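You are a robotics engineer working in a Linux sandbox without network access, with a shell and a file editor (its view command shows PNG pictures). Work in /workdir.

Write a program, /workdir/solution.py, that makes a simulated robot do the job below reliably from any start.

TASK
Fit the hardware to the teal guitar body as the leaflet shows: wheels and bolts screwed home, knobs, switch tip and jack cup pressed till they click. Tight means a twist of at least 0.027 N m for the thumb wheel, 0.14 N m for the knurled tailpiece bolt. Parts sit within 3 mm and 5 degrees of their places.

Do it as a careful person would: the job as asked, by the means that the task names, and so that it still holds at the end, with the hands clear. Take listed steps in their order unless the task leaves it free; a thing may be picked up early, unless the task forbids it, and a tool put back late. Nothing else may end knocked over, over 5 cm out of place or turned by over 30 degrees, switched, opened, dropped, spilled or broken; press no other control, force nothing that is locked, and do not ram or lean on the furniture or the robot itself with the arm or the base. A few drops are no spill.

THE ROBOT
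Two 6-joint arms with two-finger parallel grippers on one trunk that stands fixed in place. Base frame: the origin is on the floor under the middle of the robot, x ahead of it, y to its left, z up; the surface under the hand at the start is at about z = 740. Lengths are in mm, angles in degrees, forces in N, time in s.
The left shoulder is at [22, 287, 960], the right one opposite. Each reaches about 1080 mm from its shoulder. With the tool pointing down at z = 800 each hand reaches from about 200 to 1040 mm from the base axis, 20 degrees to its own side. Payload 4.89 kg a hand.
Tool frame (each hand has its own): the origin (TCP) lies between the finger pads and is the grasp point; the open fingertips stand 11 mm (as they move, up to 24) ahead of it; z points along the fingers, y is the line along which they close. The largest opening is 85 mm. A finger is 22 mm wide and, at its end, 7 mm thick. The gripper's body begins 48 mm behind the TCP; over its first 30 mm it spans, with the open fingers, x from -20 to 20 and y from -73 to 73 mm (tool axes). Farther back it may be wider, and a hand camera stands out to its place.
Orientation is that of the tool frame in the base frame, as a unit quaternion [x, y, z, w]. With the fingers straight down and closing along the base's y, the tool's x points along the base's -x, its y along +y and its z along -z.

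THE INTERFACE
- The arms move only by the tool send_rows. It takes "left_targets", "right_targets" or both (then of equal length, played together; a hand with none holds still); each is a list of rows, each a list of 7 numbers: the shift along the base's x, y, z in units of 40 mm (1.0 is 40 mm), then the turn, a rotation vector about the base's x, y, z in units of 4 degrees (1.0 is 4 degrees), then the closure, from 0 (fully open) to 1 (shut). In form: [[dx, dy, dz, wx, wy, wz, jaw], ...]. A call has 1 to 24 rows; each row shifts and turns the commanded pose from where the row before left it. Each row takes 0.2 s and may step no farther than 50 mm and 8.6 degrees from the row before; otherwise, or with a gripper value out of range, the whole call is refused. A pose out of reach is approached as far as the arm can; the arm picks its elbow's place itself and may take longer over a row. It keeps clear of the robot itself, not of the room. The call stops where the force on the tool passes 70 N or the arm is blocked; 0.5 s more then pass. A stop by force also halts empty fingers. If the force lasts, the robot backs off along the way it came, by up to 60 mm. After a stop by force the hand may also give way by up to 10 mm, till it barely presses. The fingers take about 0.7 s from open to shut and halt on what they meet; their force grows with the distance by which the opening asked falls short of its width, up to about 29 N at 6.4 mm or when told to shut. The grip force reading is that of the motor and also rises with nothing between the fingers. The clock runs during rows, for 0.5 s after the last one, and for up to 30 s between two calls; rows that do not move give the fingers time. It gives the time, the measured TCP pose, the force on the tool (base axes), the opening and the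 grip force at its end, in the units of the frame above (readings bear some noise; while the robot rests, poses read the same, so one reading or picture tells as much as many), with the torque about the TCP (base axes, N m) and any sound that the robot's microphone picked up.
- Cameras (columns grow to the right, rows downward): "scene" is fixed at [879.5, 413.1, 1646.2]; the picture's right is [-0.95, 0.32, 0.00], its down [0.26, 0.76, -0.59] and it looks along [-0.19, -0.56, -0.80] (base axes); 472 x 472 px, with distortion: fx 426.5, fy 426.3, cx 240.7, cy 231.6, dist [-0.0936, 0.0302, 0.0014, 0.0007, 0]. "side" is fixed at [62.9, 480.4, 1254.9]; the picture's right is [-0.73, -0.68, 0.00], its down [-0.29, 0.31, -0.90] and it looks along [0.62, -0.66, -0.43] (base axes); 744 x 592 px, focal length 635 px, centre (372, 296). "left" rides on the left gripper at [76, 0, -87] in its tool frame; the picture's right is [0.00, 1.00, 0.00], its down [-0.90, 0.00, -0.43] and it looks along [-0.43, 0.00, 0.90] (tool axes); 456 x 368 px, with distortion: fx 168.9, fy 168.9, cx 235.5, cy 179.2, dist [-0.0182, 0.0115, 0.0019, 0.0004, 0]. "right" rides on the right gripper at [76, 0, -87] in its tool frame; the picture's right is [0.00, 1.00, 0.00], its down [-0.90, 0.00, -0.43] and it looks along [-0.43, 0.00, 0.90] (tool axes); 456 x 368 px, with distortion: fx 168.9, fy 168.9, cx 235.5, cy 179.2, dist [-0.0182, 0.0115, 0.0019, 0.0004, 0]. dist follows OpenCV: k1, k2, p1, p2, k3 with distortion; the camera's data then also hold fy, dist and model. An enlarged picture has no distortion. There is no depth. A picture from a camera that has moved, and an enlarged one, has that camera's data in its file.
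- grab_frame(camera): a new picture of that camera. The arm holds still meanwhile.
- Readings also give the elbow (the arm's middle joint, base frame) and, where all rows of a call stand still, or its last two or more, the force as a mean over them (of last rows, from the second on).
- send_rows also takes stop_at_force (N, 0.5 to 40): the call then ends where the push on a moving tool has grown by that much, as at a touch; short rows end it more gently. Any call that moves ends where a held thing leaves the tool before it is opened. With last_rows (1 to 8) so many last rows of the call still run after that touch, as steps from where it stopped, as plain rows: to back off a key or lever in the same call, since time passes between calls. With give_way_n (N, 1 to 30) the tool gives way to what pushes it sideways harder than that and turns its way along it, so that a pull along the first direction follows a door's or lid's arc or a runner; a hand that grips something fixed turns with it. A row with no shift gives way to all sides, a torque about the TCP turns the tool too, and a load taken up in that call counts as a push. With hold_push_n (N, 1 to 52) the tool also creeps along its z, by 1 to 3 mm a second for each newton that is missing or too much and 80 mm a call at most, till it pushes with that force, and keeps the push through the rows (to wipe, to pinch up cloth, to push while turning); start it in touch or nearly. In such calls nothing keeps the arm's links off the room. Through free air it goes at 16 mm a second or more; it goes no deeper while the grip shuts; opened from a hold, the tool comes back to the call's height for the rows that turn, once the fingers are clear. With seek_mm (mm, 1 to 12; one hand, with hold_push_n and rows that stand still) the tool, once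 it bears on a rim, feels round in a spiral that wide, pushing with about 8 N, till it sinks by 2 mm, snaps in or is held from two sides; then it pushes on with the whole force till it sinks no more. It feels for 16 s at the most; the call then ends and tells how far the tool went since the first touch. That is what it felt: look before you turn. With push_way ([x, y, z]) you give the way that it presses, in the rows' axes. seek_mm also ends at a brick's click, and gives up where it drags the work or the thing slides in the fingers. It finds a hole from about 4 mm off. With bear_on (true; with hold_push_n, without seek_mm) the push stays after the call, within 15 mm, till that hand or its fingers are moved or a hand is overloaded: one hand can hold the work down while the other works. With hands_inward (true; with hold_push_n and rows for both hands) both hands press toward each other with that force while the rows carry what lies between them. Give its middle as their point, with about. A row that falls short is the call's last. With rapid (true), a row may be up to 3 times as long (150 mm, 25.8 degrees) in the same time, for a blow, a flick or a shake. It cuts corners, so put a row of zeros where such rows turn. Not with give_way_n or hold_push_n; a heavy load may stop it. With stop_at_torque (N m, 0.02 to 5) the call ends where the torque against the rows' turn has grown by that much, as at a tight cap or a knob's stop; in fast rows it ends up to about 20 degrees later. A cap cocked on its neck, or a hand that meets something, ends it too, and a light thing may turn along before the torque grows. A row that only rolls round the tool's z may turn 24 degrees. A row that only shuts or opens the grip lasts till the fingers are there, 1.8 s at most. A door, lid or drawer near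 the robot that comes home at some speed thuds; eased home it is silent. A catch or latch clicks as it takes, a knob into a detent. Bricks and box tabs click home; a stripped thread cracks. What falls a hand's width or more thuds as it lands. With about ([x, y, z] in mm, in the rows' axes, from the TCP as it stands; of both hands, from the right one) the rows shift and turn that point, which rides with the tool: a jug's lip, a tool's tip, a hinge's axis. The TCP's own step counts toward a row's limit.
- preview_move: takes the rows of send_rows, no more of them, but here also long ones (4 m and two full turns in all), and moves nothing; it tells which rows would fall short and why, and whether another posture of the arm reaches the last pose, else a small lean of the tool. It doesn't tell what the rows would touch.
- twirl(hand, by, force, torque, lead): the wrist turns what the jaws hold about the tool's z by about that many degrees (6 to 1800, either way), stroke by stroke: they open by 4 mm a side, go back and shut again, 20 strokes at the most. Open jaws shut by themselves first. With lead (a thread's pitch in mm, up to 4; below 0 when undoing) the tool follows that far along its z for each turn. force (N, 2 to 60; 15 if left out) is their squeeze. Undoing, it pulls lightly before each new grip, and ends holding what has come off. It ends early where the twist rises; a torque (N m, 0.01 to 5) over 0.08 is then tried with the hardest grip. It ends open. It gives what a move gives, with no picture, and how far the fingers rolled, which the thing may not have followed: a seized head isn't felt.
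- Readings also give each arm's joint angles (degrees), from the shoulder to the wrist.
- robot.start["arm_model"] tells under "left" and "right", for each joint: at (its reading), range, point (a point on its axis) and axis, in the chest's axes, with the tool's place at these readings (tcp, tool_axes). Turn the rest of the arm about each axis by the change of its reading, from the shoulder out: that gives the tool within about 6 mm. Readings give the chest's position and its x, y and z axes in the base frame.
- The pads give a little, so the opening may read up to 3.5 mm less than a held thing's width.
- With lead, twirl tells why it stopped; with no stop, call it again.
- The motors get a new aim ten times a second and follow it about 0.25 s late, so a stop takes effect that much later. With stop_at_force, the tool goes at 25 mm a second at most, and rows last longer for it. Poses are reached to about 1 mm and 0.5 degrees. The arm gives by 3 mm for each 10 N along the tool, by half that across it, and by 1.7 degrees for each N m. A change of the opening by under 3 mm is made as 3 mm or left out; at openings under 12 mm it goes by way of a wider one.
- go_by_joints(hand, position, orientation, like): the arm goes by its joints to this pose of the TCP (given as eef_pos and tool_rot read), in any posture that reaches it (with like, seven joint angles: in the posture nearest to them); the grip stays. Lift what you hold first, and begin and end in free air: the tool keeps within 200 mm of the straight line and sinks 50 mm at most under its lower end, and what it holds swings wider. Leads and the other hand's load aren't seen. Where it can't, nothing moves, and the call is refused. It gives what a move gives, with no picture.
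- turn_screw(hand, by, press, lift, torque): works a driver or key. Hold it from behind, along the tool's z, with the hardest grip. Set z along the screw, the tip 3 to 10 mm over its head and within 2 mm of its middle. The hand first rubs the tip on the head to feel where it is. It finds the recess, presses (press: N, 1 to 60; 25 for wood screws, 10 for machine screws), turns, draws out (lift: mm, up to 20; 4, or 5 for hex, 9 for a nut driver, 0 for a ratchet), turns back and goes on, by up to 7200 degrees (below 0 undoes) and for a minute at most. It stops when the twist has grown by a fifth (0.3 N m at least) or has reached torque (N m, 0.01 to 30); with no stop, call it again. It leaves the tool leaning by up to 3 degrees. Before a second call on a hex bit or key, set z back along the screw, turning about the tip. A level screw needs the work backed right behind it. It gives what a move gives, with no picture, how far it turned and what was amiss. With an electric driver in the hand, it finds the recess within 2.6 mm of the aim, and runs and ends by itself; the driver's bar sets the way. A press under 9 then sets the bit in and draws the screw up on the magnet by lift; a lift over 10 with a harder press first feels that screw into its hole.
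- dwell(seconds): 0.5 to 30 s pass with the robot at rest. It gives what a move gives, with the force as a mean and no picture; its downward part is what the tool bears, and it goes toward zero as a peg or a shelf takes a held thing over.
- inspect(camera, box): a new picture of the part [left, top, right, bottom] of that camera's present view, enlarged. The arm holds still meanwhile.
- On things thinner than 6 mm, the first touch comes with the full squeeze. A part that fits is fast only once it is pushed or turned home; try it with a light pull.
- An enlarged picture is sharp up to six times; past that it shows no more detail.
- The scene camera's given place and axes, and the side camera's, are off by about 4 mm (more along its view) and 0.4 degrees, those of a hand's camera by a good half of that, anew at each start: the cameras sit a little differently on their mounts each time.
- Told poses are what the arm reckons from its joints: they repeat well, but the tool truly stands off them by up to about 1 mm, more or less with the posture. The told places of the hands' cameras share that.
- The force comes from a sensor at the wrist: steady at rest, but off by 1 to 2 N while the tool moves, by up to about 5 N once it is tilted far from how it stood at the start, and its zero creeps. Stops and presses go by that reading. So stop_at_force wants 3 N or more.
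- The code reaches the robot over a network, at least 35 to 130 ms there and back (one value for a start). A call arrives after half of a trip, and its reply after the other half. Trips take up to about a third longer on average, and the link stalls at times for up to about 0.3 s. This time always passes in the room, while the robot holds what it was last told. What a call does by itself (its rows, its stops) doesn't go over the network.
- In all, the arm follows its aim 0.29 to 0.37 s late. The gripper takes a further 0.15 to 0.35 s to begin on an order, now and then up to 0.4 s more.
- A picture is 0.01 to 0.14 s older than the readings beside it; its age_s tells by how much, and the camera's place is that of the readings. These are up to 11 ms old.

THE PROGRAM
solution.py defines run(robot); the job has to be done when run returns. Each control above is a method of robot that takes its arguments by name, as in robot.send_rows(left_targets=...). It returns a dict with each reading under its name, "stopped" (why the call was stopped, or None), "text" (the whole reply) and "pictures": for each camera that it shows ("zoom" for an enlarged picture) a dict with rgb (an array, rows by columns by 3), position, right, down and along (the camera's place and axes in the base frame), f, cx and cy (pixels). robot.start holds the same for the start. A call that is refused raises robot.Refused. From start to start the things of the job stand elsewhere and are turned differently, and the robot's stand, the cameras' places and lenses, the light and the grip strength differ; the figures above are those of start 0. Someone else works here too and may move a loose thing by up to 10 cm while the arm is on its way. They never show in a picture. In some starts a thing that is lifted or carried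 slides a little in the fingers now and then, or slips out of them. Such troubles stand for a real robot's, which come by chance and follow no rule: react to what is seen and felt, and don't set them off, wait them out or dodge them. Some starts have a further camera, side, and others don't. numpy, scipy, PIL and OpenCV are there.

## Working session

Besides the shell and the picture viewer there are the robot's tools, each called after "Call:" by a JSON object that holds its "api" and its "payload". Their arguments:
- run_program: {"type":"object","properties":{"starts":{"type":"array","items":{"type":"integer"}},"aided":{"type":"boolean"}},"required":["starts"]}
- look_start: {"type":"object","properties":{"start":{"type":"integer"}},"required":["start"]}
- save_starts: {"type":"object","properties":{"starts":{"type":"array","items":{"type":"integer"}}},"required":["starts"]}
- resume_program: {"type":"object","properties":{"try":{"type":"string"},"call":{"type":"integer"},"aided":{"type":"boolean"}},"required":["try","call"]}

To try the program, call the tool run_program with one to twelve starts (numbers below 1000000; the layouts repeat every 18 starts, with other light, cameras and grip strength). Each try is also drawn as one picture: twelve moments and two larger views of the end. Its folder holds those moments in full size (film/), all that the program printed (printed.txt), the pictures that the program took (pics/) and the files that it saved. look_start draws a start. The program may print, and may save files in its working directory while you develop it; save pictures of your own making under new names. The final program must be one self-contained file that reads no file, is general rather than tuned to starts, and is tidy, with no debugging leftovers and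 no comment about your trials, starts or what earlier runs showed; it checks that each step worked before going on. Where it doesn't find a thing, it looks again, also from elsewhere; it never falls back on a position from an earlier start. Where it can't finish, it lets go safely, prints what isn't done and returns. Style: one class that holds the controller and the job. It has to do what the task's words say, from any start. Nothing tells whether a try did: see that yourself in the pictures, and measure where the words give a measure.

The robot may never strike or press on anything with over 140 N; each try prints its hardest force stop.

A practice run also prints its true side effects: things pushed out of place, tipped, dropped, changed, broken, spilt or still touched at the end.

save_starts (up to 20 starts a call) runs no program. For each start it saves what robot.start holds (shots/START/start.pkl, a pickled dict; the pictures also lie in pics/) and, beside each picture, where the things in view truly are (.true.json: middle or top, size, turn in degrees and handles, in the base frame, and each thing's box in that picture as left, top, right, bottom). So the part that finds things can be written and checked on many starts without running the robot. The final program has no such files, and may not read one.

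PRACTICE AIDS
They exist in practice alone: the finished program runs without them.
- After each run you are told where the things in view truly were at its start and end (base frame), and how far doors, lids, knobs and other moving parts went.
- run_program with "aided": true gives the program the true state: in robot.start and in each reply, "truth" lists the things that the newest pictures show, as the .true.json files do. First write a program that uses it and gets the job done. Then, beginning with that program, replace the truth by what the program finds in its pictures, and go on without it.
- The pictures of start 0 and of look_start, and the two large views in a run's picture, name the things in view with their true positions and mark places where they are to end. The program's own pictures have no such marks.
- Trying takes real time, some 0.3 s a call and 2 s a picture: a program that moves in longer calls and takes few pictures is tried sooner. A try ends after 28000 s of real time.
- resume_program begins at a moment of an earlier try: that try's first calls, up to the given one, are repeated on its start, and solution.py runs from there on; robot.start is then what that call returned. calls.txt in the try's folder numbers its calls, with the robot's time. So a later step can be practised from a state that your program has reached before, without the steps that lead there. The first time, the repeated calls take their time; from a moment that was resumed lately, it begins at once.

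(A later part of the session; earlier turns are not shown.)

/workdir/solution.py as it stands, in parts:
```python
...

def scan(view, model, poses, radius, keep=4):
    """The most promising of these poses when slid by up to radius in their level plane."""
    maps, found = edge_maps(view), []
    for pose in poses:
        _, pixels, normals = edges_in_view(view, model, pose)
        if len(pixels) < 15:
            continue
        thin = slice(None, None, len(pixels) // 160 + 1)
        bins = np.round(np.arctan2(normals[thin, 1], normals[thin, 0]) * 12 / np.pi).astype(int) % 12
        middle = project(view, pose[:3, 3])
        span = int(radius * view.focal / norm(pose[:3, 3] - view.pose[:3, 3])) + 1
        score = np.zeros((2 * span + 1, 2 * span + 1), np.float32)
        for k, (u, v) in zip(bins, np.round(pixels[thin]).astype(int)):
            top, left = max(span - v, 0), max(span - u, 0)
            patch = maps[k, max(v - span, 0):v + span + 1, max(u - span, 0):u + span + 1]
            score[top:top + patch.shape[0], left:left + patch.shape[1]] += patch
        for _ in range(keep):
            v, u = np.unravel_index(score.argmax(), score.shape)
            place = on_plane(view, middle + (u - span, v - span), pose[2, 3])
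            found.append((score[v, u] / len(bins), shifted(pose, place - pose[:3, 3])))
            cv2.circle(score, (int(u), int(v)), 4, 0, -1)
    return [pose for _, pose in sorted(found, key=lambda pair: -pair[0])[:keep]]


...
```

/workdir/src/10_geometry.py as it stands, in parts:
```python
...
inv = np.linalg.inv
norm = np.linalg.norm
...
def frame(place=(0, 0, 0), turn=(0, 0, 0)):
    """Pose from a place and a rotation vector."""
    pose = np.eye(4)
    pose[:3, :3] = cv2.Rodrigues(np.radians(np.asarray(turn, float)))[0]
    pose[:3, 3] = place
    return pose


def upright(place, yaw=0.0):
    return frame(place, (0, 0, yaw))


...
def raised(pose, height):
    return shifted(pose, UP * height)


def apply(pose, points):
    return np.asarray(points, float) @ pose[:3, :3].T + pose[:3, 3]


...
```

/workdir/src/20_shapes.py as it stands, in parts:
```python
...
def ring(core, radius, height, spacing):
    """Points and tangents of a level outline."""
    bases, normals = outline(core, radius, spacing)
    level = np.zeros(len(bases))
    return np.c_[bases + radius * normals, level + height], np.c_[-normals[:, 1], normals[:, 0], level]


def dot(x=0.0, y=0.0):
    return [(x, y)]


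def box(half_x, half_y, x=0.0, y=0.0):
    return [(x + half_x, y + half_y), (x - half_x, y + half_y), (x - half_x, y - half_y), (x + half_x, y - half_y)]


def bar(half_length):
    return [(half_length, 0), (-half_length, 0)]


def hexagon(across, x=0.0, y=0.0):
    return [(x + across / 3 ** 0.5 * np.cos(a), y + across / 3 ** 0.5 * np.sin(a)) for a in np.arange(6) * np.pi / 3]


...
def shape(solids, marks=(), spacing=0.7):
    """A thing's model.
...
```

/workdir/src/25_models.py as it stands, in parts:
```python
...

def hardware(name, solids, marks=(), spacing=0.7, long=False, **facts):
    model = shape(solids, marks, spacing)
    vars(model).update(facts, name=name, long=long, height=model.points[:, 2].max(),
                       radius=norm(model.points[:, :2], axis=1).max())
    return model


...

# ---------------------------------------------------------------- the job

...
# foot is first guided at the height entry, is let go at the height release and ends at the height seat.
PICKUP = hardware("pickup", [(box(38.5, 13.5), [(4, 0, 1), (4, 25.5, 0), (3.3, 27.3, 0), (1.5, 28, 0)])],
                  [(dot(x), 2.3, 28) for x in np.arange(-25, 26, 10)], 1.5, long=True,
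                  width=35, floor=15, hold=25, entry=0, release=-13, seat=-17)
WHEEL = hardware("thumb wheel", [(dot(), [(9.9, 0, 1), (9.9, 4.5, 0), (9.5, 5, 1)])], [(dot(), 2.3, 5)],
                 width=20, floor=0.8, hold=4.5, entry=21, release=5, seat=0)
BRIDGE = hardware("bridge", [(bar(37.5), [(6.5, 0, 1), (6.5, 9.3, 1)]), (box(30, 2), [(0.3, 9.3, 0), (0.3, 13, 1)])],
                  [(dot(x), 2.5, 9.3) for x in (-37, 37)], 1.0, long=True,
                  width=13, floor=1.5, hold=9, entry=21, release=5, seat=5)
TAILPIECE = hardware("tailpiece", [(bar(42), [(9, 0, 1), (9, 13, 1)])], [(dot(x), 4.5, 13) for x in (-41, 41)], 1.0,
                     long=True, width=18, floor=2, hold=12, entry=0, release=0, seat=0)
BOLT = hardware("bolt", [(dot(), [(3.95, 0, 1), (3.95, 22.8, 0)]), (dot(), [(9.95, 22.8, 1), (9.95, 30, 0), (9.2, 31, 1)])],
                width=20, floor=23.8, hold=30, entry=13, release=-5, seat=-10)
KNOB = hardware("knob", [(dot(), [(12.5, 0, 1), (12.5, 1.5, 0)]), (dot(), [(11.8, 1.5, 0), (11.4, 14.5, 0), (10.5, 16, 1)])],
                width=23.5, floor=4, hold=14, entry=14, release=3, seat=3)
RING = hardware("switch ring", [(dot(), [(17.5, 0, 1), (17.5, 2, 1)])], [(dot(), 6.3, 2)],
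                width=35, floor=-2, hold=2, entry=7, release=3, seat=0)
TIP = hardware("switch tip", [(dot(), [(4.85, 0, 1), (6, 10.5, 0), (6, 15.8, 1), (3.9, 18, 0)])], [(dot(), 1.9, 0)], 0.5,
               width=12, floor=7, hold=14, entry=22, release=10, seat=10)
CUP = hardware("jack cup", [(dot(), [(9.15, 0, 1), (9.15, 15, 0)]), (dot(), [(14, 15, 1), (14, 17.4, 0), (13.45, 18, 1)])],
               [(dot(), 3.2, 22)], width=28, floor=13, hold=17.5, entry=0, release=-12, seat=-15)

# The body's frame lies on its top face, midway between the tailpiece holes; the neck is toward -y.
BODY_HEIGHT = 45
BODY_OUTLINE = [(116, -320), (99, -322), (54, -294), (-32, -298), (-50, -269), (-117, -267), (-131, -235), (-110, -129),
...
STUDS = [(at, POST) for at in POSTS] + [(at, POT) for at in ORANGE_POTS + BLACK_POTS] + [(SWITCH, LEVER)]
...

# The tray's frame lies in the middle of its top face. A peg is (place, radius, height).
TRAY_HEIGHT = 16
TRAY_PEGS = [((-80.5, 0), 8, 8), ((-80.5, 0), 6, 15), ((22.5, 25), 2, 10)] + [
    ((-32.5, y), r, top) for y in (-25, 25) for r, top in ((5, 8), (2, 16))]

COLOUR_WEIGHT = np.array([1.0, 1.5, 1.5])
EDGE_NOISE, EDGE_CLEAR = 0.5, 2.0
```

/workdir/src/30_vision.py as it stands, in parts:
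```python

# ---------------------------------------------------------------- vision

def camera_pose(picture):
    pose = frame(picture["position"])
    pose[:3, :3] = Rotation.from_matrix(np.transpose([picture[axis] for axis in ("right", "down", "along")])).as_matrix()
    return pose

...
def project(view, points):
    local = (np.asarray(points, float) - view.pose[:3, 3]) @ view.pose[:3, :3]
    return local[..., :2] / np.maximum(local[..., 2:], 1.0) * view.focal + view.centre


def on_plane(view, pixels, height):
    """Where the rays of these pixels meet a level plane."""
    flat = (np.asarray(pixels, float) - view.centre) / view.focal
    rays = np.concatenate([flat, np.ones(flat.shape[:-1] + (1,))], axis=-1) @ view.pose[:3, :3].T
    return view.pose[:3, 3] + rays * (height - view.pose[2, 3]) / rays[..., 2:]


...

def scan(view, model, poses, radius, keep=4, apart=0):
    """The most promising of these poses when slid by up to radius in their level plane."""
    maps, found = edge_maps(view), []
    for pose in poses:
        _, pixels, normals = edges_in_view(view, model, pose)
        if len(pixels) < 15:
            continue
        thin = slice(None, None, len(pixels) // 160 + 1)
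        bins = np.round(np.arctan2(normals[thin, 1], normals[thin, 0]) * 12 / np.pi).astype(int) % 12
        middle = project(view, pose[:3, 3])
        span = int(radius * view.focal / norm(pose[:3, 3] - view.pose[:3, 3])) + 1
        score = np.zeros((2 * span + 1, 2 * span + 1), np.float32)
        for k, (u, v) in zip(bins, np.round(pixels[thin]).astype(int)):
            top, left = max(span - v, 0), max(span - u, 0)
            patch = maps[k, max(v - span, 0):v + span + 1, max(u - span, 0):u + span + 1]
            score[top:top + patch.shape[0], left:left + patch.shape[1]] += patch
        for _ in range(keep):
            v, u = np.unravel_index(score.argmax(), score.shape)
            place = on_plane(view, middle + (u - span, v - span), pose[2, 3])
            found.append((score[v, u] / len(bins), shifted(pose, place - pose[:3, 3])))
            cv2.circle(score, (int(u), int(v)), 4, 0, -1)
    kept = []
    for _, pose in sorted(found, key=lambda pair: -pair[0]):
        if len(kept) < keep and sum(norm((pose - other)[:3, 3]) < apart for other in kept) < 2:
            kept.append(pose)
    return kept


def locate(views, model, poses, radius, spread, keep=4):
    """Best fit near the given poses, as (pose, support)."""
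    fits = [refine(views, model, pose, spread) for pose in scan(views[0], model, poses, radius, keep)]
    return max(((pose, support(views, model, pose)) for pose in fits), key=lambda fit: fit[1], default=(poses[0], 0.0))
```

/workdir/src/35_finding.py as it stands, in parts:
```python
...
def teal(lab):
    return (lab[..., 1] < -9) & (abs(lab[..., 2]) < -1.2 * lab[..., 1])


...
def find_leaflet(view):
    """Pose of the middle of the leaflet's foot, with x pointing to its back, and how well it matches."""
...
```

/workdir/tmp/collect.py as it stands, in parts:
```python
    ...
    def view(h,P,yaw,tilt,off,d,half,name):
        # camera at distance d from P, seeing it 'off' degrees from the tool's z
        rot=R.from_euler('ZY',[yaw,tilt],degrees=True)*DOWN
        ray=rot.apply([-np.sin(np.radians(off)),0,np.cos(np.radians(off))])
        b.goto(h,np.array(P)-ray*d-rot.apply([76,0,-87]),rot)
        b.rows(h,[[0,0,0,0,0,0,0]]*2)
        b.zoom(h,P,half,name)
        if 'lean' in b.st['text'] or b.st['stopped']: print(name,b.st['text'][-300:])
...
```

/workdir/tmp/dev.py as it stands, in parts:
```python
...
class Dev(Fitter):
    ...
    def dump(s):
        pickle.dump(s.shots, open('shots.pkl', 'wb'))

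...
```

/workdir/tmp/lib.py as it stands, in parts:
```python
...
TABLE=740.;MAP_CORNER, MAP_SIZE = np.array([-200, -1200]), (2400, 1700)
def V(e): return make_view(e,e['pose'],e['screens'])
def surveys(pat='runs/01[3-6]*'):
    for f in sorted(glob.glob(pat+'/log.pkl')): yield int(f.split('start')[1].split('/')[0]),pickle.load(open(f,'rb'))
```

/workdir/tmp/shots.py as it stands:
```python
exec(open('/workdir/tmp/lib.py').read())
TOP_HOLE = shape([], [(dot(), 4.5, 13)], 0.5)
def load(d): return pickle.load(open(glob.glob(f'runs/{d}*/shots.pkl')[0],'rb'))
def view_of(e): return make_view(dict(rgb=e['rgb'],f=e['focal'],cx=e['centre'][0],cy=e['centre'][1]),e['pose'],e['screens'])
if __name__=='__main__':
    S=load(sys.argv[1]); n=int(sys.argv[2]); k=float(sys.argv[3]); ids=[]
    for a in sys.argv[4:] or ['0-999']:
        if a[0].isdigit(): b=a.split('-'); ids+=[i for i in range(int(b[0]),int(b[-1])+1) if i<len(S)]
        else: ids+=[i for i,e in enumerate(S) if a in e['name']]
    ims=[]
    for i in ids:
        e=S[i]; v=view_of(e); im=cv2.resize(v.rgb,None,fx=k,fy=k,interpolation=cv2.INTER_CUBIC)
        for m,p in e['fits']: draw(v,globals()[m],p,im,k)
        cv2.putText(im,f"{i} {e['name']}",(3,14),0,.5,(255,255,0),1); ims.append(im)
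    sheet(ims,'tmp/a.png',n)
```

```bash
cd /workdir && cat > tmp/f5.py <<'E'
exec(open('tmp/lib.py').read())
import collections
R=[r for r in pickle.load(open('tmp/f4.pkl','rb')) if r[0]!='tray']
S=dict(surveys())
for m,n in (('pickup','cream pickup'),('bridge','six-saddle bridge'),('tailpiece','tailpiece'),('knob','orange ribbed knob'),('knob','black ribbed knob'),('thumb wheel','thumb wheel'),('switch tip','cream switch tip')):
    o=[];cols=[]
    for s,e in S.items():
        for t in e['truth']:
            if t['name']==n:
                c=[r for r in R if r[0]==m and r[1]==s and norm((r[3]-t['centre'])[:2])<7]
                if c:
                    b=max(c,key=lambda r:r[4]); o.append(b[4]); v=V(e[f'm{b[2]}']); tone=v.lab[...,2]/(v.lab[...,0]+16); ref=np.percentile(tone,85); Lw=np.median(v.lab[...,0][abs(tone/ref-.95)<.1])
                    cols.append([*(b[7][0]/Lw),b[7][1][1],b[7][1][2],b[7][2][1]/(b[7][0][1]+16)/ref,b[7][2][2]/ref/(b[7][0][1]+16)])
                else: o.append(-s)
    print(n,np.sort(o)); print('  L15 L50 L85 a50 a85 tone50 tone85\n',np.percentile(cols,(0,50,100),axis=0))
E
python tmp/f5.py
```

```text
cream pickup [-53.   -49.   -47.   -47.     0.1    0.16   0.2    0.21   0.26   0.28   0.29   0.3    0.31   0.32   0.33   0.35   0.39   0.41   0.45   0.5    0.5    0.52   0.54   0.59   0.64   0.65   0.68   0.7
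   0.71   0.72   0.76   0.76   0.77   0.82   0.87   0.88]
  L15 L50 L85 a50 a85 tone50 tone85
 [[ 0.71  1.34  1.38 -6.   -5.    0.28  0.38]
 [ 1.13  1.42  1.46 -1.5  -0.    0.48  0.51]
 [ 1.29  1.55  1.57  4.    5.    0.56  0.59]]
six-saddle bridge [0.54 0.55 0.56 0.56 0.57 0.58 0.65 0.72 0.72 0.73 0.79 0.81 0.82 0.82 0.85 0.86 0.87 0.91]
  L15 L50 L85 a50 a85 tone50 tone85
 [[ 0.43  0.6   0.79 -3.   -2.    0.3   1.24]
 [ 0.63  0.78  0.9   0.    2.    0.55  1.56]
 [ 0.76  0.88  1.    3.    5.    0.71  1.93]]
tailpiece [-36.     0.35   0.38   0.39   0.5    0.52   0.61   0.64   0.67   0.68   0.7    0.73   0.73   0.8    0.84   0.91   0.92   0.94]
  L15 L50 L85 a50 a85 tone50 tone85
 [[ 0.5   0.7   0.79 -4.   -2.    0.1   0.22]
 [ 0.68  0.91  0.96 -1.    0.    0.3   0.44]
 [ 0.84  0.97  0.98  1.    3.    0.37  0.73]]
orange ribbed knob [0.68 0.73 0.75 0.76 0.76 0.77 0.79 0.79 0.8  0.8  0.81 0.81 0.81 0.81 0.82 0.82 0.82 0.82 0.82 0.83 0.83 0.83 0.83 0.83 0.83 0.84 0.84 0.85 0.85 0.85 0.85 0.85 0.86 0.86 0.86 0.86]
  L15 L50 L85 a50 a85 tone50 tone85
 [[ 0.36  0.66  0.67  0.   10.    0.    0.88]
 [ 0.57  1.01  1.09 10.   14.5   1.53  1.94]
 [ 0.85  1.36  1.41 20.   21.    3.26  3.37]]
black ribbed knob [0.78 0.79 0.79 0.79 0.8  0.8  0.8  0.8  0.81 0.82 0.83 0.83 0.83 0.84 0.84 0.84 0.84 0.85 0.85 0.85 0.85 0.86 0.86 0.86 0.86 0.87 0.87 0.88 0.88 0.88 0.88 0.88 0.88 0.88 0.89 0.89]
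  L15 L50 L85 a50 a85 tone50 tone85
 [[ 0.17  0.2   0.21 -4.   -1.   -0.36  0.14]
 [ 0.3   0.61  0.7   0.    1.    0.    0.47]
 [ 0.49  0.91  0.97  3.    4.    0.24  0.77]]
thumb wheel [0.57 0.75 0.77 0.78 0.84 0.85 0.9  0.9  0.9  0.9  0.91 0.91 0.91 0.91 0.91 0.91 0.91 0.91 0.92 0.92 0.92 0.92 0.92 0.92 0.92 0.92 0.92 0.92 0.93 0.93 0.93 0.93 0.93 0.93 0.94 0.95]
  L15 L50 L85 a50 a85 tone50 tone85
 [[ 0.55  0.56  0.6  -4.   -4.   -0.24 -0.09]
 [ 1.12  1.18  1.24 -1.   -0.    0.    0.05]
 [ 1.37  1.47  1.48  2.    3.    0.49  0.6 ]]
cream switch tip [-46.     0.5    0.52   0.52   0.55   0.56   0.58   0.62   0.62   0.64   0.64   0.65   0.66   0.66   0.68   0.69   0.7    0.72]
  L15 L50 L85 a50 a85 tone50 tone85
 [[ 0.69  0.8   0.89 -5.   -4.    0.17  0.41]
 [ 0.96  1.19  1.27 -2.   -1.    0.48  0.54]
 [ 1.15  1.33  1.44  2.    2.    0.64  0.64]]
```

```bash
cd /workdir && python - <<'E'
s=open('src/30_vision.py').read()
s=s.replace('def scan(view, model, poses, radius, keep=4, apart=0):','def scan(view, model, poses, radius, keep=4):')
a=s.index('    kept = []\n'); b=s.index('    return kept\n')+len('    return kept\n')
s=s[:a]+'    return [pose for _, pose in sorted(found, key=lambda pair: -pair[0])[:keep]]\n'+s[b:]
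open('src/30_vision.py','w').write(s)

s=open('src/25_models.py').read()
a=s.index("# The tray's frame lies")
s=s[:a]+'''# The tray's frame lies in the middle of its top face.
TRAY_HEIGHT = 16
TRAY = shape([(box(108, 50), [(0, -TRAY_HEIGHT, 1), (0, 0, 1)])], spacing=2)
PEGS = shape([(dot(*at), [(radius, 0, 1), (radius, height, 1)]) for at, radius, height in
              [((-80.5, 0), 8, 8), ((-80.5, 0), 6, 15), ((22.5, 25), 2, 10)]
              + [((-32.5, y), radius, height) for y in (-25, 25) for radius, height in ((5, 8), (2, 16))]])
TRAY_SEATS = ([(RING, frame((-80.5, 0, 8))), (TIP, frame((22.5, 25, 0))), (CUP, frame((22.5, -25, -8)))]
              + [(model, frame((x, y, z))) for model, x, z in ((WHEEL, -32.5, 8), (BOLT, 82.5, -13)) for y in (-25, 25)])
LEANING_WHEELS = [upright((-32.5, y, 0), yaw) @ frame((12, 0, 4.5), (0, 26, 0)) for y in (-25, 25) for yaw in range(0, 360, 20)]

# The leaflet's frame lies in the middle of its foot, with x pointing to its back.
LEAFLET = shape([(box(2, 210, x), [(0, 0, 1), (0, 1.73 * x + 4, 1)]) for x in range(2, 150, 12)], spacing=2)
'''
s=s.replace("hardware(\"pickup\",","hardware(\"pickup\", 2,").replace('hardware("thumb wheel",','hardware("thumb wheel", 2,').replace('hardware("bridge",','hardware("bridge", 1,').replace('hardware("tailpiece",','hardware("tailpiece", 1,').replace('hardware("bolt",','hardware("bolt", 2,').replace('hardware("knob",','hardware("knob", 4,').replace('hardware("switch ring",','hardware("switch ring", 1,').replace('hardware("switch tip",','hardware("switch tip", 1,').replace('hardware("jack cup",','hardware("jack cup", 1,')
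s=s.replace("def hardware(name, solids, marks=(), spacing=0.7, long=False, **facts):","def hardware(name, count, solids, marks=(), spacing=0.7, long=False, rests=(0,), **facts):").replace("name=name, long=long,","name=name, count=count, long=long, rests=rests,")
s=s.replace("width=20, floor=23.8,","rests=(75, 180), width=20, floor=23.8,").replace("width=23.5, floor=4,","rests=(0, 94, 180), width=23.5, floor=4,").replace("width=12, floor=7,","rests=(0, 84, 180), width=12, floor=7,").replace("width=28, floor=13,","rests=(0, 72, 180), width=28, floor=13,")
s=s.replace("\n# The body's frame lies","HARDWARE = [PICKUP, WHEEL, BRIDGE, TAILPIECE, BOLT, KNOB, RING, TIP, CUP]\n\n# The body's frame lies")
open('src/25_models.py','w').write(s)
E
cat >> src/35_finding.py <<'E'


def tones(view):
    """Yellowness and lightness of each pixel, as shares of the wood's."""
    tone = view.lab[..., 2] / (view.lab[..., 0] + 16)
    wood = tone > min(0.2, np.percentile(tone, 98))
    return tone / np.median(tone[wood]), view.lab[..., 0] / np.median(view.lab[..., 0][wood])


def silhouette(view, model, pose):
    mask = np.zeros(view.size[::-1], np.uint8)
    for core, profile in model.solids:
        points = apply(pose, np.vstack([ring(core, radius, height, 3)[0] for radius, height, _ in profile]))
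        cv2.fillConvexPoly(mask, cv2.convexHull(np.round(project(view, points)).astype(np.int32)), 1)
    return mask


def stencil(mask):
    """Weights that compare a silhouette with a band round it."""
    band = cv2.dilate(mask, np.ones((13, 13))) - cv2.dilate(mask, np.ones((3, 3)))
    return (mask / max(mask.sum(), 1) - band / max(band.sum(), 1)).astype(np.float32)


def resting(model, tilt, yaw):
    """Pose of a part that rests on a level face, with its middle over the origin."""
    pose = upright((0, 0, 0), yaw) @ frame(turn=(0, tilt, 0)) @ frame((0, 0, -model.height / 2))
    return raised(pose, -apply(pose, model.points)[:, 2].min())


def blobs(view, likeness, model, tilt, count):
    """Pixels and yaws at which a resting part's silhouette best covers the pixels that are like it."""
    below = frame((*view.pose[:2, 3], TABLE))
    half = int(view.focal * (max(model.radius, model.height) + 10) / (view.pose[2, 3] - TABLE))
    patch = SimpleNamespace(**{**vars(view), "centre": np.array([half, half]), "size": np.array([2 * half + 1] * 2)})
    yaws = range(0, 180, 10) if model.long or tilt % 180 else [0]
    scores = np.array([cv2.filter2D(likeness, -1, stencil(silhouette(patch, model, below @ resting(model, tilt, yaw))))
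                       for yaw in yaws])
    best, found = scores.max(axis=0), []
    while len(found) < count and best.max() > 0.3:
        row, column = np.unravel_index(best.argmax(), best.shape)
        found.append(((column, row), yaws[scores[:, row, column].argmax()]))
        cv2.circle(best, (int(column), int(row)), half // 2, 0, -1)
    return found


def play(model, pose):
    """How far a loose part's pose is left free in a fit."""
    return (3, 3, 0.7, 0, 0, 4 * model.long) if abs(pose[2, 2]) > 0.99 else (3, 3, 2, 6, 6, 0)
E
cat > tmp/f6.py <<'E'
exec(open('tmp/lib.py').read())
import time
from multiprocessing import Pool
cv2.setNumThreads(1)
def one(a):
    s,e=a; out=[]; bx,by=e['b']; B=frame((bx,by+98.7,785))
    v=V(e['m2']); c=apply(B,(30,220,-29))
    tray,sc=locate([v],TRAY,[upright(c,y) for y in range(-6,7,3)],90,(5,5,1,0,0,3))
    leaf,_=find_leaflet(V(e['wide']))
    known=[(B@frame((*at,0)),m) for at,m in STUDS]+[(tray,PEGS),(leaf,LEAFLET)]
    for k,at in [(2,(30, 220)),(0,(-120, -370)), (1,(190, -370)), (3,(-150, 180)), (4,(200, 180))]:
        v=V(e[f'm{k}']); tone,light=tones(v)
        def rec(kind,m,tilt,p,sc,like):
            mid=apply(p,(0,0,m.height/2)); sil=silhouette(v,m,p); ins=cv2.erode(sil,np.ones((3,3)))>0
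            if not ins.any(): return
            T=min(e['truth'],key=lambda t:norm(np.array(t['centre'])-mid)); d=norm((np.array(T['centre'])-mid)[:2])
            out.append(dict(kind=kind,m=m.name,tilt=tilt,s=s,k=k,mid=mid,sc=sc,T=T['name'] if d<8 else None,Tt=T.get('tilt'),Tz=T['centre'][2],d=d,cover=(stencil(sil)*like).sum(),tone=np.percentile(tone[ins],(15,50,85)),light=np.percentile(light[ins],(15,50,85)),a=np.percentile(v.lab[...,1][ins],85),p=p,t=time.time()-t0))
        foreign=np.clip((abs(tone-1.05)-.25)/.2,0,1)*~teal(v.lab)
        if k==2:
            for m,seat in TRAY_SEATS:
                t0=time.time(); p,sc=locate([v],m,[tray@seat],3,play(m,seat),2); rec('seat',m,0,p,sc,foreign)
                if sc>.65: known.append((p,m))
            t0=time.time(); p,sc=locate([v],WHEEL,[tray@q for q in LEANING_WHEELS],2,(1,1,.5,3,3,0)); rec('lean',WHEEL,26,p,sc,foreign)
        for p,m in known: foreign=foreign*(1-cv2.dilate(silhouette(v,m,p),np.ones((5,5))))
        bright=foreign*np.clip((light-.4)/.15,0,1)
        for m in HARDWARE:
            if m in (RING,BOLT,CUP) and k!=2: continue
            if (k<2)!=m.long and m is not KNOB: continue
            for tilt in m.rests:
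                t0=time.time(); like=(foreign if m is KNOB else bright).astype(np.float32)
                for px,yaw in blobs(v,like,m,tilt,m.count+2):
                    mid=resting(m,tilt,0)@frame((0,0,m.height/2))
                    q=on_plane(v,px,756+mid[2,3]); z=756
                    if (abs(apply(inv(tray),q)[:2])>(108,50)).any(): z=740; q=on_plane(v,px,740+mid[2,3])
                    yaws=[yaw+d for d in (-8,-4,0,4,8)] if m.long else [yaw+f+d for f in (0,180) for d in (-20,0,20)] if tilt%180 else [0]
                    ps=[frame((*q[:2],z))@resting(m,tilt,y) for y in yaws]
                    p,sc=locate([v],m,ps,7,play(m,ps[0]),2); rec('blob',m,tilt,p,sc,like)
    return out
if __name__=='__main__':
    R=sum(Pool(2).map(one,list(surveys())),[])
    pickle.dump(R,open('tmp/f6.pkl','wb'))
E
time python tmp/f6.py
cat > tmp/f7.py <<'E'
exec(open('tmp/lib.py').read())
import collections
R=pickle.load(open('tmp/f6.pkl','rb'))
G=collections.defaultdict(dict)
for r in R:
    key=(r['s'],r['T'],r['Tz'],tuple(np.round(r['mid'][:2]/40))) 
    d=G[r['kind'],r['m'],r['tilt'],str(r['T'])[-12:],None if not r['T'] else round((r['Tt'] or 0)/25)*25]
    d[key]=max(d.get(key,r),r,key=lambda q:q['sc'])
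for k in sorted(G,key=str):
    d=list(G[k].values()); sc=np.array([r['sc'] for r in d]); cv=np.array([r['cover'] for r in d])
    if (sc+cv).max()>.95 or k[0]!='blob': print(*k,len(d),'sup',np.percentile(sc,(0,50,100)),'cov',np.percentile(cv,(0,50,100)),'sum',np.percentile(sc+cv,(0,50,100)))
E
python tmp/f7.py
```

```text
multiprocessing.pool.RemoteTraceback: 
"""
Traceback (most recent call last):
  File "/workdir/tmp/f6.py", line 8, in one
    tray,sc=locate([v],TRAY,[upright(c,y) for y in range(-6,7,3)],90,(5,5,1,0,0,3))
            ~~~~~~^^^^^^^^^^^^^^^^^^^^^^^^^^^^^^^^^^^^^^^^^^^^^^^^^^^^^^^^^^^^^^^^^
  File "<string>", line 155, in locate
  File "<string>", line 131, in scan
  File "<string>", line 120, in edge_maps
  File "<string>", line 120, in <genexpr>
NameError: name 'COLOUR_WEIGHT' is not defined
"""

The above exception was the direct cause of the following exception:

Traceback (most recent call last):
  File "/workdir/tmp/f6.py", line 40, in <module>
    R=sum(Pool(2).map(one,list(surveys())),[])
          ~~~~~~~~~~~^^^^^^^^^^^^^^^^^^^^^
NameError: name 'COLOUR_WEIGHT' is not defined

real	0m1.077s
user	0m1.125s
sys	0m0.397s
Traceback (most recent call last):
  File "/workdir/tmp/f7.py", line 3, in <module>
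    R=pickle.load(open('tmp/f6.pkl','rb'))
                  ~~~~^^^^^^^^^^^^^^^^^^^
FileNotFoundError: [Errno 2] No such file or directory: 'tmp/f6.pkl'
```

```bash
cd /workdir && head -5 src/30_vision.py; python - <<'E'
s=open('/workdir/src/30_vision.py').read()
s=s.replace("# ---------------------------------------------------------------- vision\n","# ---------------------------------------------------------------- vision\n\nCOLOUR_WEIGHT = np.array([1.0, 1.5, 1.5])\nEDGE_NOISE, EDGE_CLEAR = 0.5, 2.0\n\n")
open('/workdir/src/30_vision.py','w').write(s)
E
time python tmp/f6.py; python tmp/f7.py
```

```text
# ---------------------------------------------------------------- vision

def camera_pose(picture):
blob bolt 180  ribbed knob 0 42 sup [0.24 0.3  0.45] cov [0.14 0.58 0.93] sum [0.41 0.89 1.31]
blob bolt 180 thumb wheel 0 4 sup [0.42 0.44 0.47] cov [0.88 0.89 0.97] sum [1.3  1.35 1.42]
blob bolt 180 thumb wheel 25 3 sup [0.35 0.4  0.45] cov [0.7  0.71 0.73] sum [1.05 1.13 1.16]
blob bolt 75  ribbed knob 0 15 sup [0.21 0.27 0.4 ] cov [0.17 0.44 0.68] sum [0.42 0.74 1.08]
blob bolt 75 None None 52 sup [0.16 0.31 0.58] cov [0.   0.39 0.66] sum [0.29 0.71 1.21]
blob bridge 0 None None 74 sup [0.12 0.24 0.66] cov [-0.1   0.21  0.89] sum [0.05 0.51 1.27]
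blob bridge 0 addle bridge 0 17 sup [0.67 0.8  0.91] cov [0.59 0.71 0.81] sum [1.25 1.52 1.72]
blob bridge 0 tailpiece 0 9 sup [0.19 0.29 0.37] cov [0.15 0.54 0.87] sum [0.34 0.84 1.21]
blob jack cup 0  ribbed knob 0 34 sup [0.32 0.53 0.59] cov [0.37 0.75 0.85] sum [0.87 1.27 1.42]
blob jack cup 0 None None 14 sup [0.15 0.26 0.54] cov [0.17 0.37 0.78] sum [0.42 0.62 1.31]
blob jack cup 180  ribbed knob 0 39 sup [0.38 0.53 0.64] cov [0.36 0.75 0.93] sum [0.8  1.29 1.42]
blob jack cup 72  ribbed knob 0 38 sup [0.22 0.28 0.53] cov [0.38 0.7  0.79] sum [0.74 0.99 1.28]
blob knob 0  ribbed knob 0 74 sup [0.73 0.83 0.89] cov [0.61 0.77 0.99] sum [1.43 1.63 1.85]
blob knob 0 None None 292 sup [0.09 0.22 0.52] cov [-0.03  0.41  0.83] sum [0.2  0.61 1.19]
blob knob 0 thumb wheel 0 6 sup [0.34 0.35 0.38] cov [0.49 0.6  0.65] sum [0.83 0.96 1.02]
blob knob 0 thumb wheel 25 3 sup [0.35 0.46 0.47] cov [0.4 0.5 0.5] sum [0.76 0.96 0.97]
blob knob 180  ribbed knob 0 76 sup [0.44 0.72 0.92] cov [0.35 0.71 0.98] sum [0.88 1.49 1.73]
blob knob 180 None None 288 sup [0.06 0.26 0.79] cov [0.12 0.4  0.83] sum [0.26 0.66 1.54]
blob knob 180 thumb wheel 0 6 sup [0.41 0.43 0.49] cov [0.47 0.58 0.62] sum [0.87 1.03 1.06]
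blob knob 94  ribbed knob 0 74 sup [0.23 0.37 0.57] cov [-0.03  0.69  0.95] sum [0.39 1.06 1.51]
blob knob 94 None None 269 sup [0.09 0.41 0.78] cov [-0.14  0.47  0.82] sum [0.07 0.86 1.4 ]
blob knob 94 m switch tip 75 4 sup [0.26 0.41 0.59] cov [0.32 0.42 0.64] sum [0.62 0.8  1.23]
blob knob 94 tailpiece 0 8 sup [0.39 0.45 0.67] cov [0.5  0.56 0.61] sum [0.92 1.03 1.16]
blob knob 94 thumb wheel 0 4 sup [0.27 0.39 0.42] cov [0.53 0.59 0.69] sum [0.79 0.99 1.11]
blob pickup 0 None None 95 sup [0.06 0.31 0.71] cov [0.23 0.44 0.87] sum [0.43 0.74 1.55]
blob pickup 0 cream pickup 0 38 sup [0.61 0.8  0.98] cov [0.69 0.88 0.95] sum [1.4  1.67 1.93]
blob switch ring 0  ribbed knob 0 28 sup [0.25 0.29 0.42] cov [0.37 0.53 0.77] sum [0.67 0.82 1.19]
blob switch tip 0  ribbed knob 0 42 sup [0.35 0.41 0.65] cov [-0.2   0.38  0.73] sum [0.24 0.77 1.37]
blob switch tip 0 None None 52 sup [0.08 0.35 0.74] cov [-0.13  0.39  0.69] sum [0.17 0.73 1.32]
blob switch tip 0 m switch tip 75 19 sup [0.41 0.6  0.83] cov [0.39 0.52 0.69] sum [0.79 1.14 1.3 ]
blob switch tip 0 thumb wheel 0 4 sup [0.46 0.47 0.58] cov [0.4  0.46 0.57] sum [0.88 0.98 1.03]
blob switch tip 0 thumb wheel 25 3 sup [0.47 0.52 0.55] cov [0.24 0.41 0.5 ] sum [0.78 0.89 1.02]
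blob switch tip 180  ribbed knob 0 40 sup [0.26 0.37 0.54] cov [-0.07  0.42  0.65] sum [0.32 0.76 1.15]
blob switch tip 180 None None 51 sup [0.07 0.33 0.59] cov [0.05 0.38 0.68] sum [0.3  0.73 1.09]
blob switch tip 180 m switch tip 75 19 sup [0.31 0.45 0.71] cov [0.28 0.62 0.87] sum [0.72 1.06 1.41]
blob switch tip 180 thumb wheel 25 3 sup [0.36 0.4  0.44] cov [0.4  0.49 0.55] sum [0.8  0.85 0.99]
blob switch tip 84  ribbed knob 0 48 sup [0.27 0.37 0.51] cov [-0.05  0.55  0.82] sum [0.42 0.9  1.33]
blob switch tip 84 None None 30 sup [0.25 0.38 0.72] cov [-0.48  0.52  0.72] sum [-0.23  0.87  1.31]
blob switch tip 84 m switch tip 75 17 sup [0.52 0.64 0.81] cov [0.5  0.71 0.85] sum [1.12 1.36 1.52]
blob switch tip 84 thumb wheel 0 5 sup [0.47 0.51 0.51] cov [0.64 0.72 0.75] sum [1.13 1.22 1.26]
blob switch tip 84 thumb wheel 25 3 sup [0.46 0.46 0.54] cov [0.67 0.67 0.74] sum [1.14 1.2  1.21]
blob tailpiece 0 None None 76 sup [0.2  0.31 0.54] cov [0.31 0.5  0.67] sum [0.57 0.81 1.2 ]
blob tailpiece 0 addle bridge 0 8 sup [0.27 0.46 0.66] cov [0.34 0.47 0.54] sum [0.64 0.93 1.17]
blob tailpiece 0 tailpiece 0 18 sup [0.59 0.71 0.94] cov [0.67 0.82 0.93] sum [1.27 1.5  1.85]
blob thumb wheel 0  ribbed knob 0 68 sup [0.34 0.48 0.86] cov [0.17 0.63 0.95] sum [0.67 1.12 1.77]
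blob thumb wheel 0 None None 28 sup [0.09 0.26 0.58] cov [0.02 0.43 0.93] sum [0.26 0.62 1.43]
blob thumb wheel 0 m switch tip 75 16 sup [0.31 0.4  0.51] cov [0.29 0.49 0.59] sum [0.7  0.91 1.07]
blob thumb wheel 0 thumb wheel 0 4 sup [0.84 0.88 0.89] cov [0.87 0.95 0.98] sum [1.74 1.81 1.87]
blob thumb wheel 0 thumb wheel 25 3 sup [0.71 0.75 0.77] cov [0.63 0.75 0.76] sum [1.39 1.47 1.5 ]
lean thumb wheel 26 None None 12 sup [0.17 0.21 0.28] cov [-0.26 -0.08  0.17] sum [-0.    0.11  0.44]
lean thumb wheel 26 thumb wheel 0 3 sup [0.68 0.69 0.71] cov [0.74 0.84 0.89] sum [1.42 1.53 1.61]
lean thumb wheel 26 thumb wheel 25 3 sup [0.78 0.81 0.82] cov [0.68 0.68 0.74] sum [1.47 1.48 1.57]
seat bolt 0 ilpiece bolt 0 36 sup [0.72 0.78 0.85] cov [0.55 0.77 0.84] sum [1.36 1.55 1.61]
seat jack cup 0 jack cup 0 18 sup [0.83 0.84 0.86] cov [0.84 0.93 0.96] sum [1.67 1.77 1.8 ]
seat switch ring 0  switch ring 0 18 sup [0.94 0.99 0.99] cov [0.85 0.99 1.  ] sum [1.79 1.97 1.98]
seat switch tip 0 None None 17 sup [0.11 0.14 0.22] cov [-0.39  0.02  0.05] sum [-0.18  0.17  0.24]
seat switch tip 0 m switch tip 0 1 sup [0.67 0.67 0.67] cov [0.72 0.72 0.72] sum [1.4 1.4 1.4]
seat thumb wheel 0 None None 7 sup [0.21 0.24 0.3 ] cov [0.12 0.31 0.42] sum [0.36 0.54 0.71]
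seat thumb wheel 0 thumb wheel 0 29 sup [0.71 0.91 0.95] cov [0.09 0.92 0.98] sum [0.8  1.83 1.88]
real	2m20.193s
user	4m29.194s
sys	0m7.439s
```

```bash
cd /workdir && grep -h -i "heard\|twirl" runs/012*/log.txt runs/011*/log.txt | cut -c1-420 | head -14; cat > tmp/f8.py <<'E'
exec(open('tmp/lib.py').read())
R=pickle.load(open('tmp/f6.pkl','rb'))
for n in ('orange ribbed knob','black ribbed knob'):
    d=[r for r in R if r['m']=='knob' and r['tilt']==0 and r['T']==n and r['sc']>.6]
    print(n,len(d)); print(np.percentile([[*r['tone'],*r['light'],r['a']] for r in d],(0,5,50,95,100),axis=0))
E
python tmp/f8.py
```

```text
  #63 t168/98 r twirl {'by': 1800, 'force': 15, 'torque': 0.045, 'lead': 0.7} [672.1, -120.1, 808.6] [-119.7, -0.5, 0.6] F[0.6, 0.2, -0.8] Tz0.0 w29.2 g0.1 fingers rolled: 1210.0 | strokes: 7
  #64 t226/82 r twirl {'by': 1800, 'force': 15, 'torque': 0.045, 'lead': 0.7} [673.0, -119.3, 808.3] [11.5, -0.3, -0.8] F[0.2, 0.2, -0.8] Tz0.01 w29.2 g0.1 fingers rolled: 376.0 | strokes: 7 | stopped: the twist at the wrist rose to the torque asked for
  #119 t312/7 r 16 {'stop_at_force': 15} [789.1, -319.2, 826.9] [-0.2, -10.2, 0.0] F[0.0, 0.7, 0.9] Tz0.0 w12.0 g36.6 heard: snap | stopped in row 12 (rightF's li
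  #151 t424/111 l twirl {'by': 1800, 'force': 15, 'torque': 0.2, 'lead': 1.25} [668.4, -73.8, 825.1] [-163.3, -1.4, 0.4] F[0.1, 0.4, 1.2] Tz0.0 w30.0 g0.1 fingers rolled: 1210.0 | strokes: 7
  #152 t486/96 l twirl {'by': 1800, 'force': 15, 'torque': 0.2, 'lead': 1.25} [668.9, -73.9, 822.9] [177.1, -1.4, 0.5] F[-0.9, 1.2, 0.6] Tz0.02 w29.2 g0.0 fingers rolled: 920.0 | strokes: 6
  #153 t509/41 l twirl {'by': 1800, 'force': 15, 'torque': 0.2, 'lead': 1.25} [668.8, -73.7, 823.0] [1.4, 1.4, -0.7] F[-0.9, 0.7, 0.3] Tz0.01 w29.2 g0.2 fingers rolled: 45.0 | strokes: 2 | stopped: the twist at the wrist rose to the torque asked for
orange ribbed knob 73
[[-0.12 -0.09  1.4   0.37  0.55  0.64  8.72]
 [-0.02  0.08  1.79  0.43  0.68  0.73 10.15]
 [ 1.89  2.25  2.45  0.58  1.    1.03 15.31]
 [ 2.62  3.15  3.22  0.77  1.33  1.38 20.08]
 [ 2.85  3.35  3.38  0.88  1.43  1.48 24.94]]
black ribbed knob 66
[[-0.36 -0.35  0.19  0.17  0.2   0.22 -1.37]
 [-0.3  -0.27  0.46  0.19  0.23  0.25 -0.38]
 [-0.04  0.01  0.9   0.28  0.5   0.58  1.14]
 [ 0.13  0.27  1.07  0.47  0.89  0.94  2.59]
 [ 0.2   0.69  1.09  0.5   0.94  1.    3.95]]
```

```bash
cd /workdir && python - <<'E'
s=open('src/25_models.py').read()
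a=s.index("# ---------------------------------------------------------------- the job")
s=s[:a]+'''def assembly(things, marks=(), spacing=1.5):
    """One model of several upright things, each given as (place, model)."""
    return shape([(np.add(core, at[:2]), [(radius, height + at[2], crease) for radius, height, crease in profile])
                  for at, model in things for core, profile in model.solids], marks, spacing)


# ---------------------------------------------------------------- the job

# rests: the tilts at which a loose part can lie, the likeliest first. The fingers close on its width
# between the heights floor and hold. Over its site, its foot is first guided at the height entry,
# is let go at the height release and ends at the height seat.
PICKUP = hardware("pickup", 2, [(box(38.5, 13.5), [(4, 0, 1), (4, 25.5, 0), (3.3, 27.3, 0), (1.5, 28, 0)])],
                  [(dot(x), 2.3, 28) for x in np.arange(-25, 26, 10)], 1.5, long=True,
                  width=35, floor=15, hold=25, entry=0, release=-11.5, seat=-17)
WHEEL = hardware("thumb wheel", 2, [(dot(), [(9.9, 0, 1), (9.9, 4.5, 0), (9.5, 5, 1)])], [(dot(), 2.3, 5)],
                 width=20, floor=0.8, hold=4.5, entry=21, release=7, seat=3.9, pitch=0.7, twist=0.045)
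BRIDGE = hardware("bridge", 1, [(bar(37.5), [(6.5, 0, 1), (6.5, 9.3, 1)]), (box(30, 2), [(0.3, 9.3, 0), (0.3, 13, 1)])],
                  [(dot(x), 2.5, 9.3) for x in (-37, 37)], 1.0, long=True,
                  width=13, floor=1.5, hold=9, entry=21, release=9, seat=9)
TAILPIECE = hardware("tailpiece", 1, [(bar(42), [(9, 0, 1), (9, 13, 1)])], [(dot(x), 4.5, 13) for x in (-41, 41)], 1.0,
                     long=True, width=18, floor=2, hold=12, entry=0, release=0, seat=0)
BOLT = hardware("tailpiece bolt", 2,
                [(dot(), [(3.95, 0, 1), (3.95, 22.8, 0)]), (dot(), [(9.95, 22.8, 1), (9.95, 30, 0), (9.2, 31, 1)])],
                rests=(75, 180), width=20, floor=23.8, hold=30, entry=13, release=-1, seat=-9.7, pitch=1.25, twist=0.2)
ORANGE_KNOB, BLACK_KNOB = (
    hardware(colour + " knob", 2, [(dot(), [(12.5, 0, 1), (12.5, 1.5, 0)]), (dot(), [(11.8, 1.5, 0), (11.4, 14.5, 0), (10.5, 16, 1)])],
             [(dot(), 3.1, 0)], rests=(0, 94, 180), width=23.5, floor=4, hold=14, entry=14, release=8.5, seat=3.5, clicks=True)
    for colour in ("orange", "black"))
RING = hardware("switch ring", 1, [(dot(), [(17.5, 0, 1), (17.5, 2, 1)])], [(dot(), 6.3, 2)],
                width=35, floor=-2, hold=2, entry=7, release=4.5, seat=0)
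TIP = hardware("switch tip", 1, [(dot(), [(4.85, 0, 1), (6, 10.5, 0), (6, 15.8, 1), (3.9, 18, 0)])], [(dot(), 1.9, 0)], 0.5,
               rests=(84, 0), width=12, floor=7, hold=14, entry=22, release=16.5, seat=10.5, clicks=True)
CUP = hardware("jack cup", 1, [(dot(), [(9.15, 0, 1), (9.15, 15, 0)]), (dot(), [(14, 15, 1), (14, 17.4, 0), (13.45, 18, 1)]),
                               (hexagon(14), [(0, 18, 0), (0, 22, 0)])], [(dot(), 3.2, 22)],
               rests=(72, 180, 0), width=28, floor=13, hold=17.5, entry=0, release=-10, seat=-15, clicks=True)
HARDWARE = [PICKUP, WHEEL, BRIDGE, TAILPIECE, BOLT, ORANGE_KNOB, BLACK_KNOB, RING, TIP, CUP]

# The body's frame lies on its top face, midway between the tailpiece holes; the neck is toward -y.
BODY_HEIGHT = 45
BODY_OUTLINE = [(116, -320), (99, -322), (54, -294), (-32, -298), (-50, -269), (-117, -267), (-131, -235), (-110, -129),
                (-121, -98), (-156, -39), (-165, 10), (-150, 68), (-103, 105), (-25, 126), (62, 121), (119, 97), (148, 69),
                (164, 15), (149, -54), (122, -103), (114, -140), (143, -239), (144, -267)]
BODY_MIDDLE = (0, -98, 0)
CAVITIES, POSTS, HOLES = [(0, -88), (0, -184)], [(-37, -46), (37, -46)], [(-41, 0), (41, 0)]
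ORANGE_POTS, BLACK_POTS = [(-98, -66), (-125, -21)], [(-85, 12), (-112, 57)]
SWITCH, JACK = (83, -246), (-45, 82)
SPARE_PLACES = [(45, 62), (10, 72), (100, -10), (-20, -135)]
BODY_MARKS = [(box(38.65, 13.65, *at), 4.35, 0) for at in CAVITIES] + [(dot(*at), 4.3, 0) for at in HOLES] + [(dot(*JACK), 9.5, 0)]

CAVITY = shape([], [(box(38.65, 13.65), 4.35, 0)], 1.0)
POST = shape([(dot(), [(2, 0, 1), (2, 20.1, 0), (1.1, 21, 1)])], spacing=0.4)
POST_PAIR = assembly([((x, 0, z), model) for x in (-37, 37) for model, z in ((POST, 0), (WHEEL, WHEEL.seat))], spacing=0.6)
HOLE_PAIR = shape([], [(dot(*at), 4.3, 0) for at in HOLES], 0.5)
TAILPIECE_HOLE = shape([], [(dot(), 4.5, 13)], 0.5)
POT = shape([(hexagon(12), [(0, 0, 0), (0, 3, 1)]), (dot(), [(3, 3, 0), (3, 13.2, 1), (2.2, 14, 1)])], spacing=0.4)
LEVER = shape([(dot(), [(6, 0, 1), (6, 6.15, 0), (5.15, 7, 1)]), (dot(), [(1.75, 7, 0), (1.75, 21.5, 0), (1.25, 22, 1)])],
              spacing=0.4)
JACK_HOLE = shape([], [(dot(), 9.5, 0)])
STUDS = [((*at, 0), model) for model, places in ((POST, POSTS), (POT, ORANGE_POTS + BLACK_POTS), (LEVER, [SWITCH])) for at in places]

# The leaflet's steps: the part, its place on the body and the feature that is seen there.
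STEPS = [(model, at, feature) for model, places, feature in (
    (PICKUP, CAVITIES, CAVITY), (WHEEL, POSTS, POST), (BRIDGE, [(0, -46)], POST_PAIR), (TAILPIECE, [(0, 0)], HOLE_PAIR),
    (BOLT, HOLES, TAILPIECE_HOLE), (ORANGE_KNOB, ORANGE_POTS, POT), (BLACK_KNOB, BLACK_POTS, POT),
    (RING, [SWITCH], LEVER), (TIP, [SWITCH], LEVER), (CUP, [JACK], JACK_HOLE)) for at in places]

# The tray's frame lies in the middle of its top face.
TRAY_HEIGHT, TRAY_OUTLINE = 16, box(108, 50)
TRAY = shape([(TRAY_OUTLINE, [(0, -TRAY_HEIGHT, 1), (0, 0, 1)])], spacing=2)
PEGS = shape([(dot(*at), [(radius, 0, 1), (radius, height, 1)]) for at, radius, height in
              [((-80.5, 0), 8, 8), ((-80.5, 0), 6, 15), ((22.5, 25), 2, 10)]
              + [((-32.5, y), radius, height) for y in (-25, 25) for radius, height in ((5, 8), (2, 16))]])
TRAY_SEATS = ([(RING, frame((-80.5, 0, 8))), (TIP, frame((22.5, 25, 0))), (CUP, frame((22.5, -25, -8)))]
              + [(model, frame((x, y, z))) for model, x, z in ((WHEEL, -32.5, 8), (BOLT, 82.5, -13)) for y in (-25, 25)])
LEANING_WHEELS = [[upright((-32.5, y, 0), yaw) @ frame((12, 0, 4.5), (0, 26, 0)) for yaw in range(0, 360, 20)] for y in (-25, 25)]

# The leaflet, with a margin; its frame lies in the middle of its foot, with x pointing to its back.
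LEAFLET = shape([(box(100 - x / 2, 220, 92 + x / 2), [(0, 0, 1), (0, 1.73 * x + 25, 1)]) for x in range(0, 150, 10)], spacing=20)

# Where to look for the parts, in the body's frame: the first round, then farther afield.
LOOKOUTS = [(-120, -370), (190, -370), (30, 220), (-150, 180), (200, 180)]
MORE_LOOKOUTS = [(-130, -100), (150, -100), (-100, 450), (200, 450), (40, -420)]
'''
s=s.replace('''def hardware(name, count, solids, marks=(), spacing=0.7, long=False, rests=(0,), **facts):
    model = shape(solids, marks, spacing)
    vars(model).update(facts, name=name, count=count, long=long, rests=rests, height=model.points[:, 2].max(),
                       radius=norm(model.points[:, :2], axis=1).max())''','''def hardware(name, count, solids, marks=(), spacing=0.7, **facts):
    model = shape(solids, marks, spacing)
    vars(model).update(name=name, count=count, long=False, rests=(0,), pitch=0, clicks=False,
                       height=model.points[:, 2].max(), radius=norm(model.points[:, :2], axis=1).max())
    vars(model).update(facts)''')
open('src/25_models.py','w').write(s)
E
grep -n "def hardware" -A7 src/25_models.py; grep -n "peek" runs/012*/log.txt; python tmp/shots.py runs/012_start28 6 1 peek
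```

```text
9:def hardware(name, count, solids, marks=(), spacing=0.7, **facts):
10-    model = shape(solids, marks, spacing)
11-    vars(model).update(name=name, count=count, long=False, rests=(0,), pitch=0, clicks=False,
12-                       height=model.points[:, 2].max(), radius=norm(model.points[:, :2], axis=1).max())
13-    vars(model).update(facts)
14-    return model
15-
16-
71:[11] peek [-0.24  0.1   3.7 ] 0.69
99:[17] peek [ 0.51  0.26 -1.53] 0.84
115:[21] peek [-0.56 -0.19 -0.33] 0.85
135:[25] peek [1.61 0.38 7.84] 0.77
171:[29] peek [ 0.12  0.03 -9.36] 0.71
191:[33] peek [-0.05 -0.23  5.09] 0.67
215:[37] peek [  0.13  -0.2  -12.9 ] 0.63Traceback (most recent call last):
  File "/workdir/tmp/shots.py", line 6, in <module>
    S=load(sys.argv[1]); n=int(sys.argv[2]); k=float(sys.argv[3]); ids=[]
  File "/workdir/tmp/shots.py", line 3, in load
    def load(d): return pickle.load(open(glob.glob(f'runs/{d}*/shots.pkl')[0],'rb'))
                                         ~~~~~~~~~~~~~~~~~~~~~~~~~~~~~~~~~^^^
IndexError: list index out of range
```

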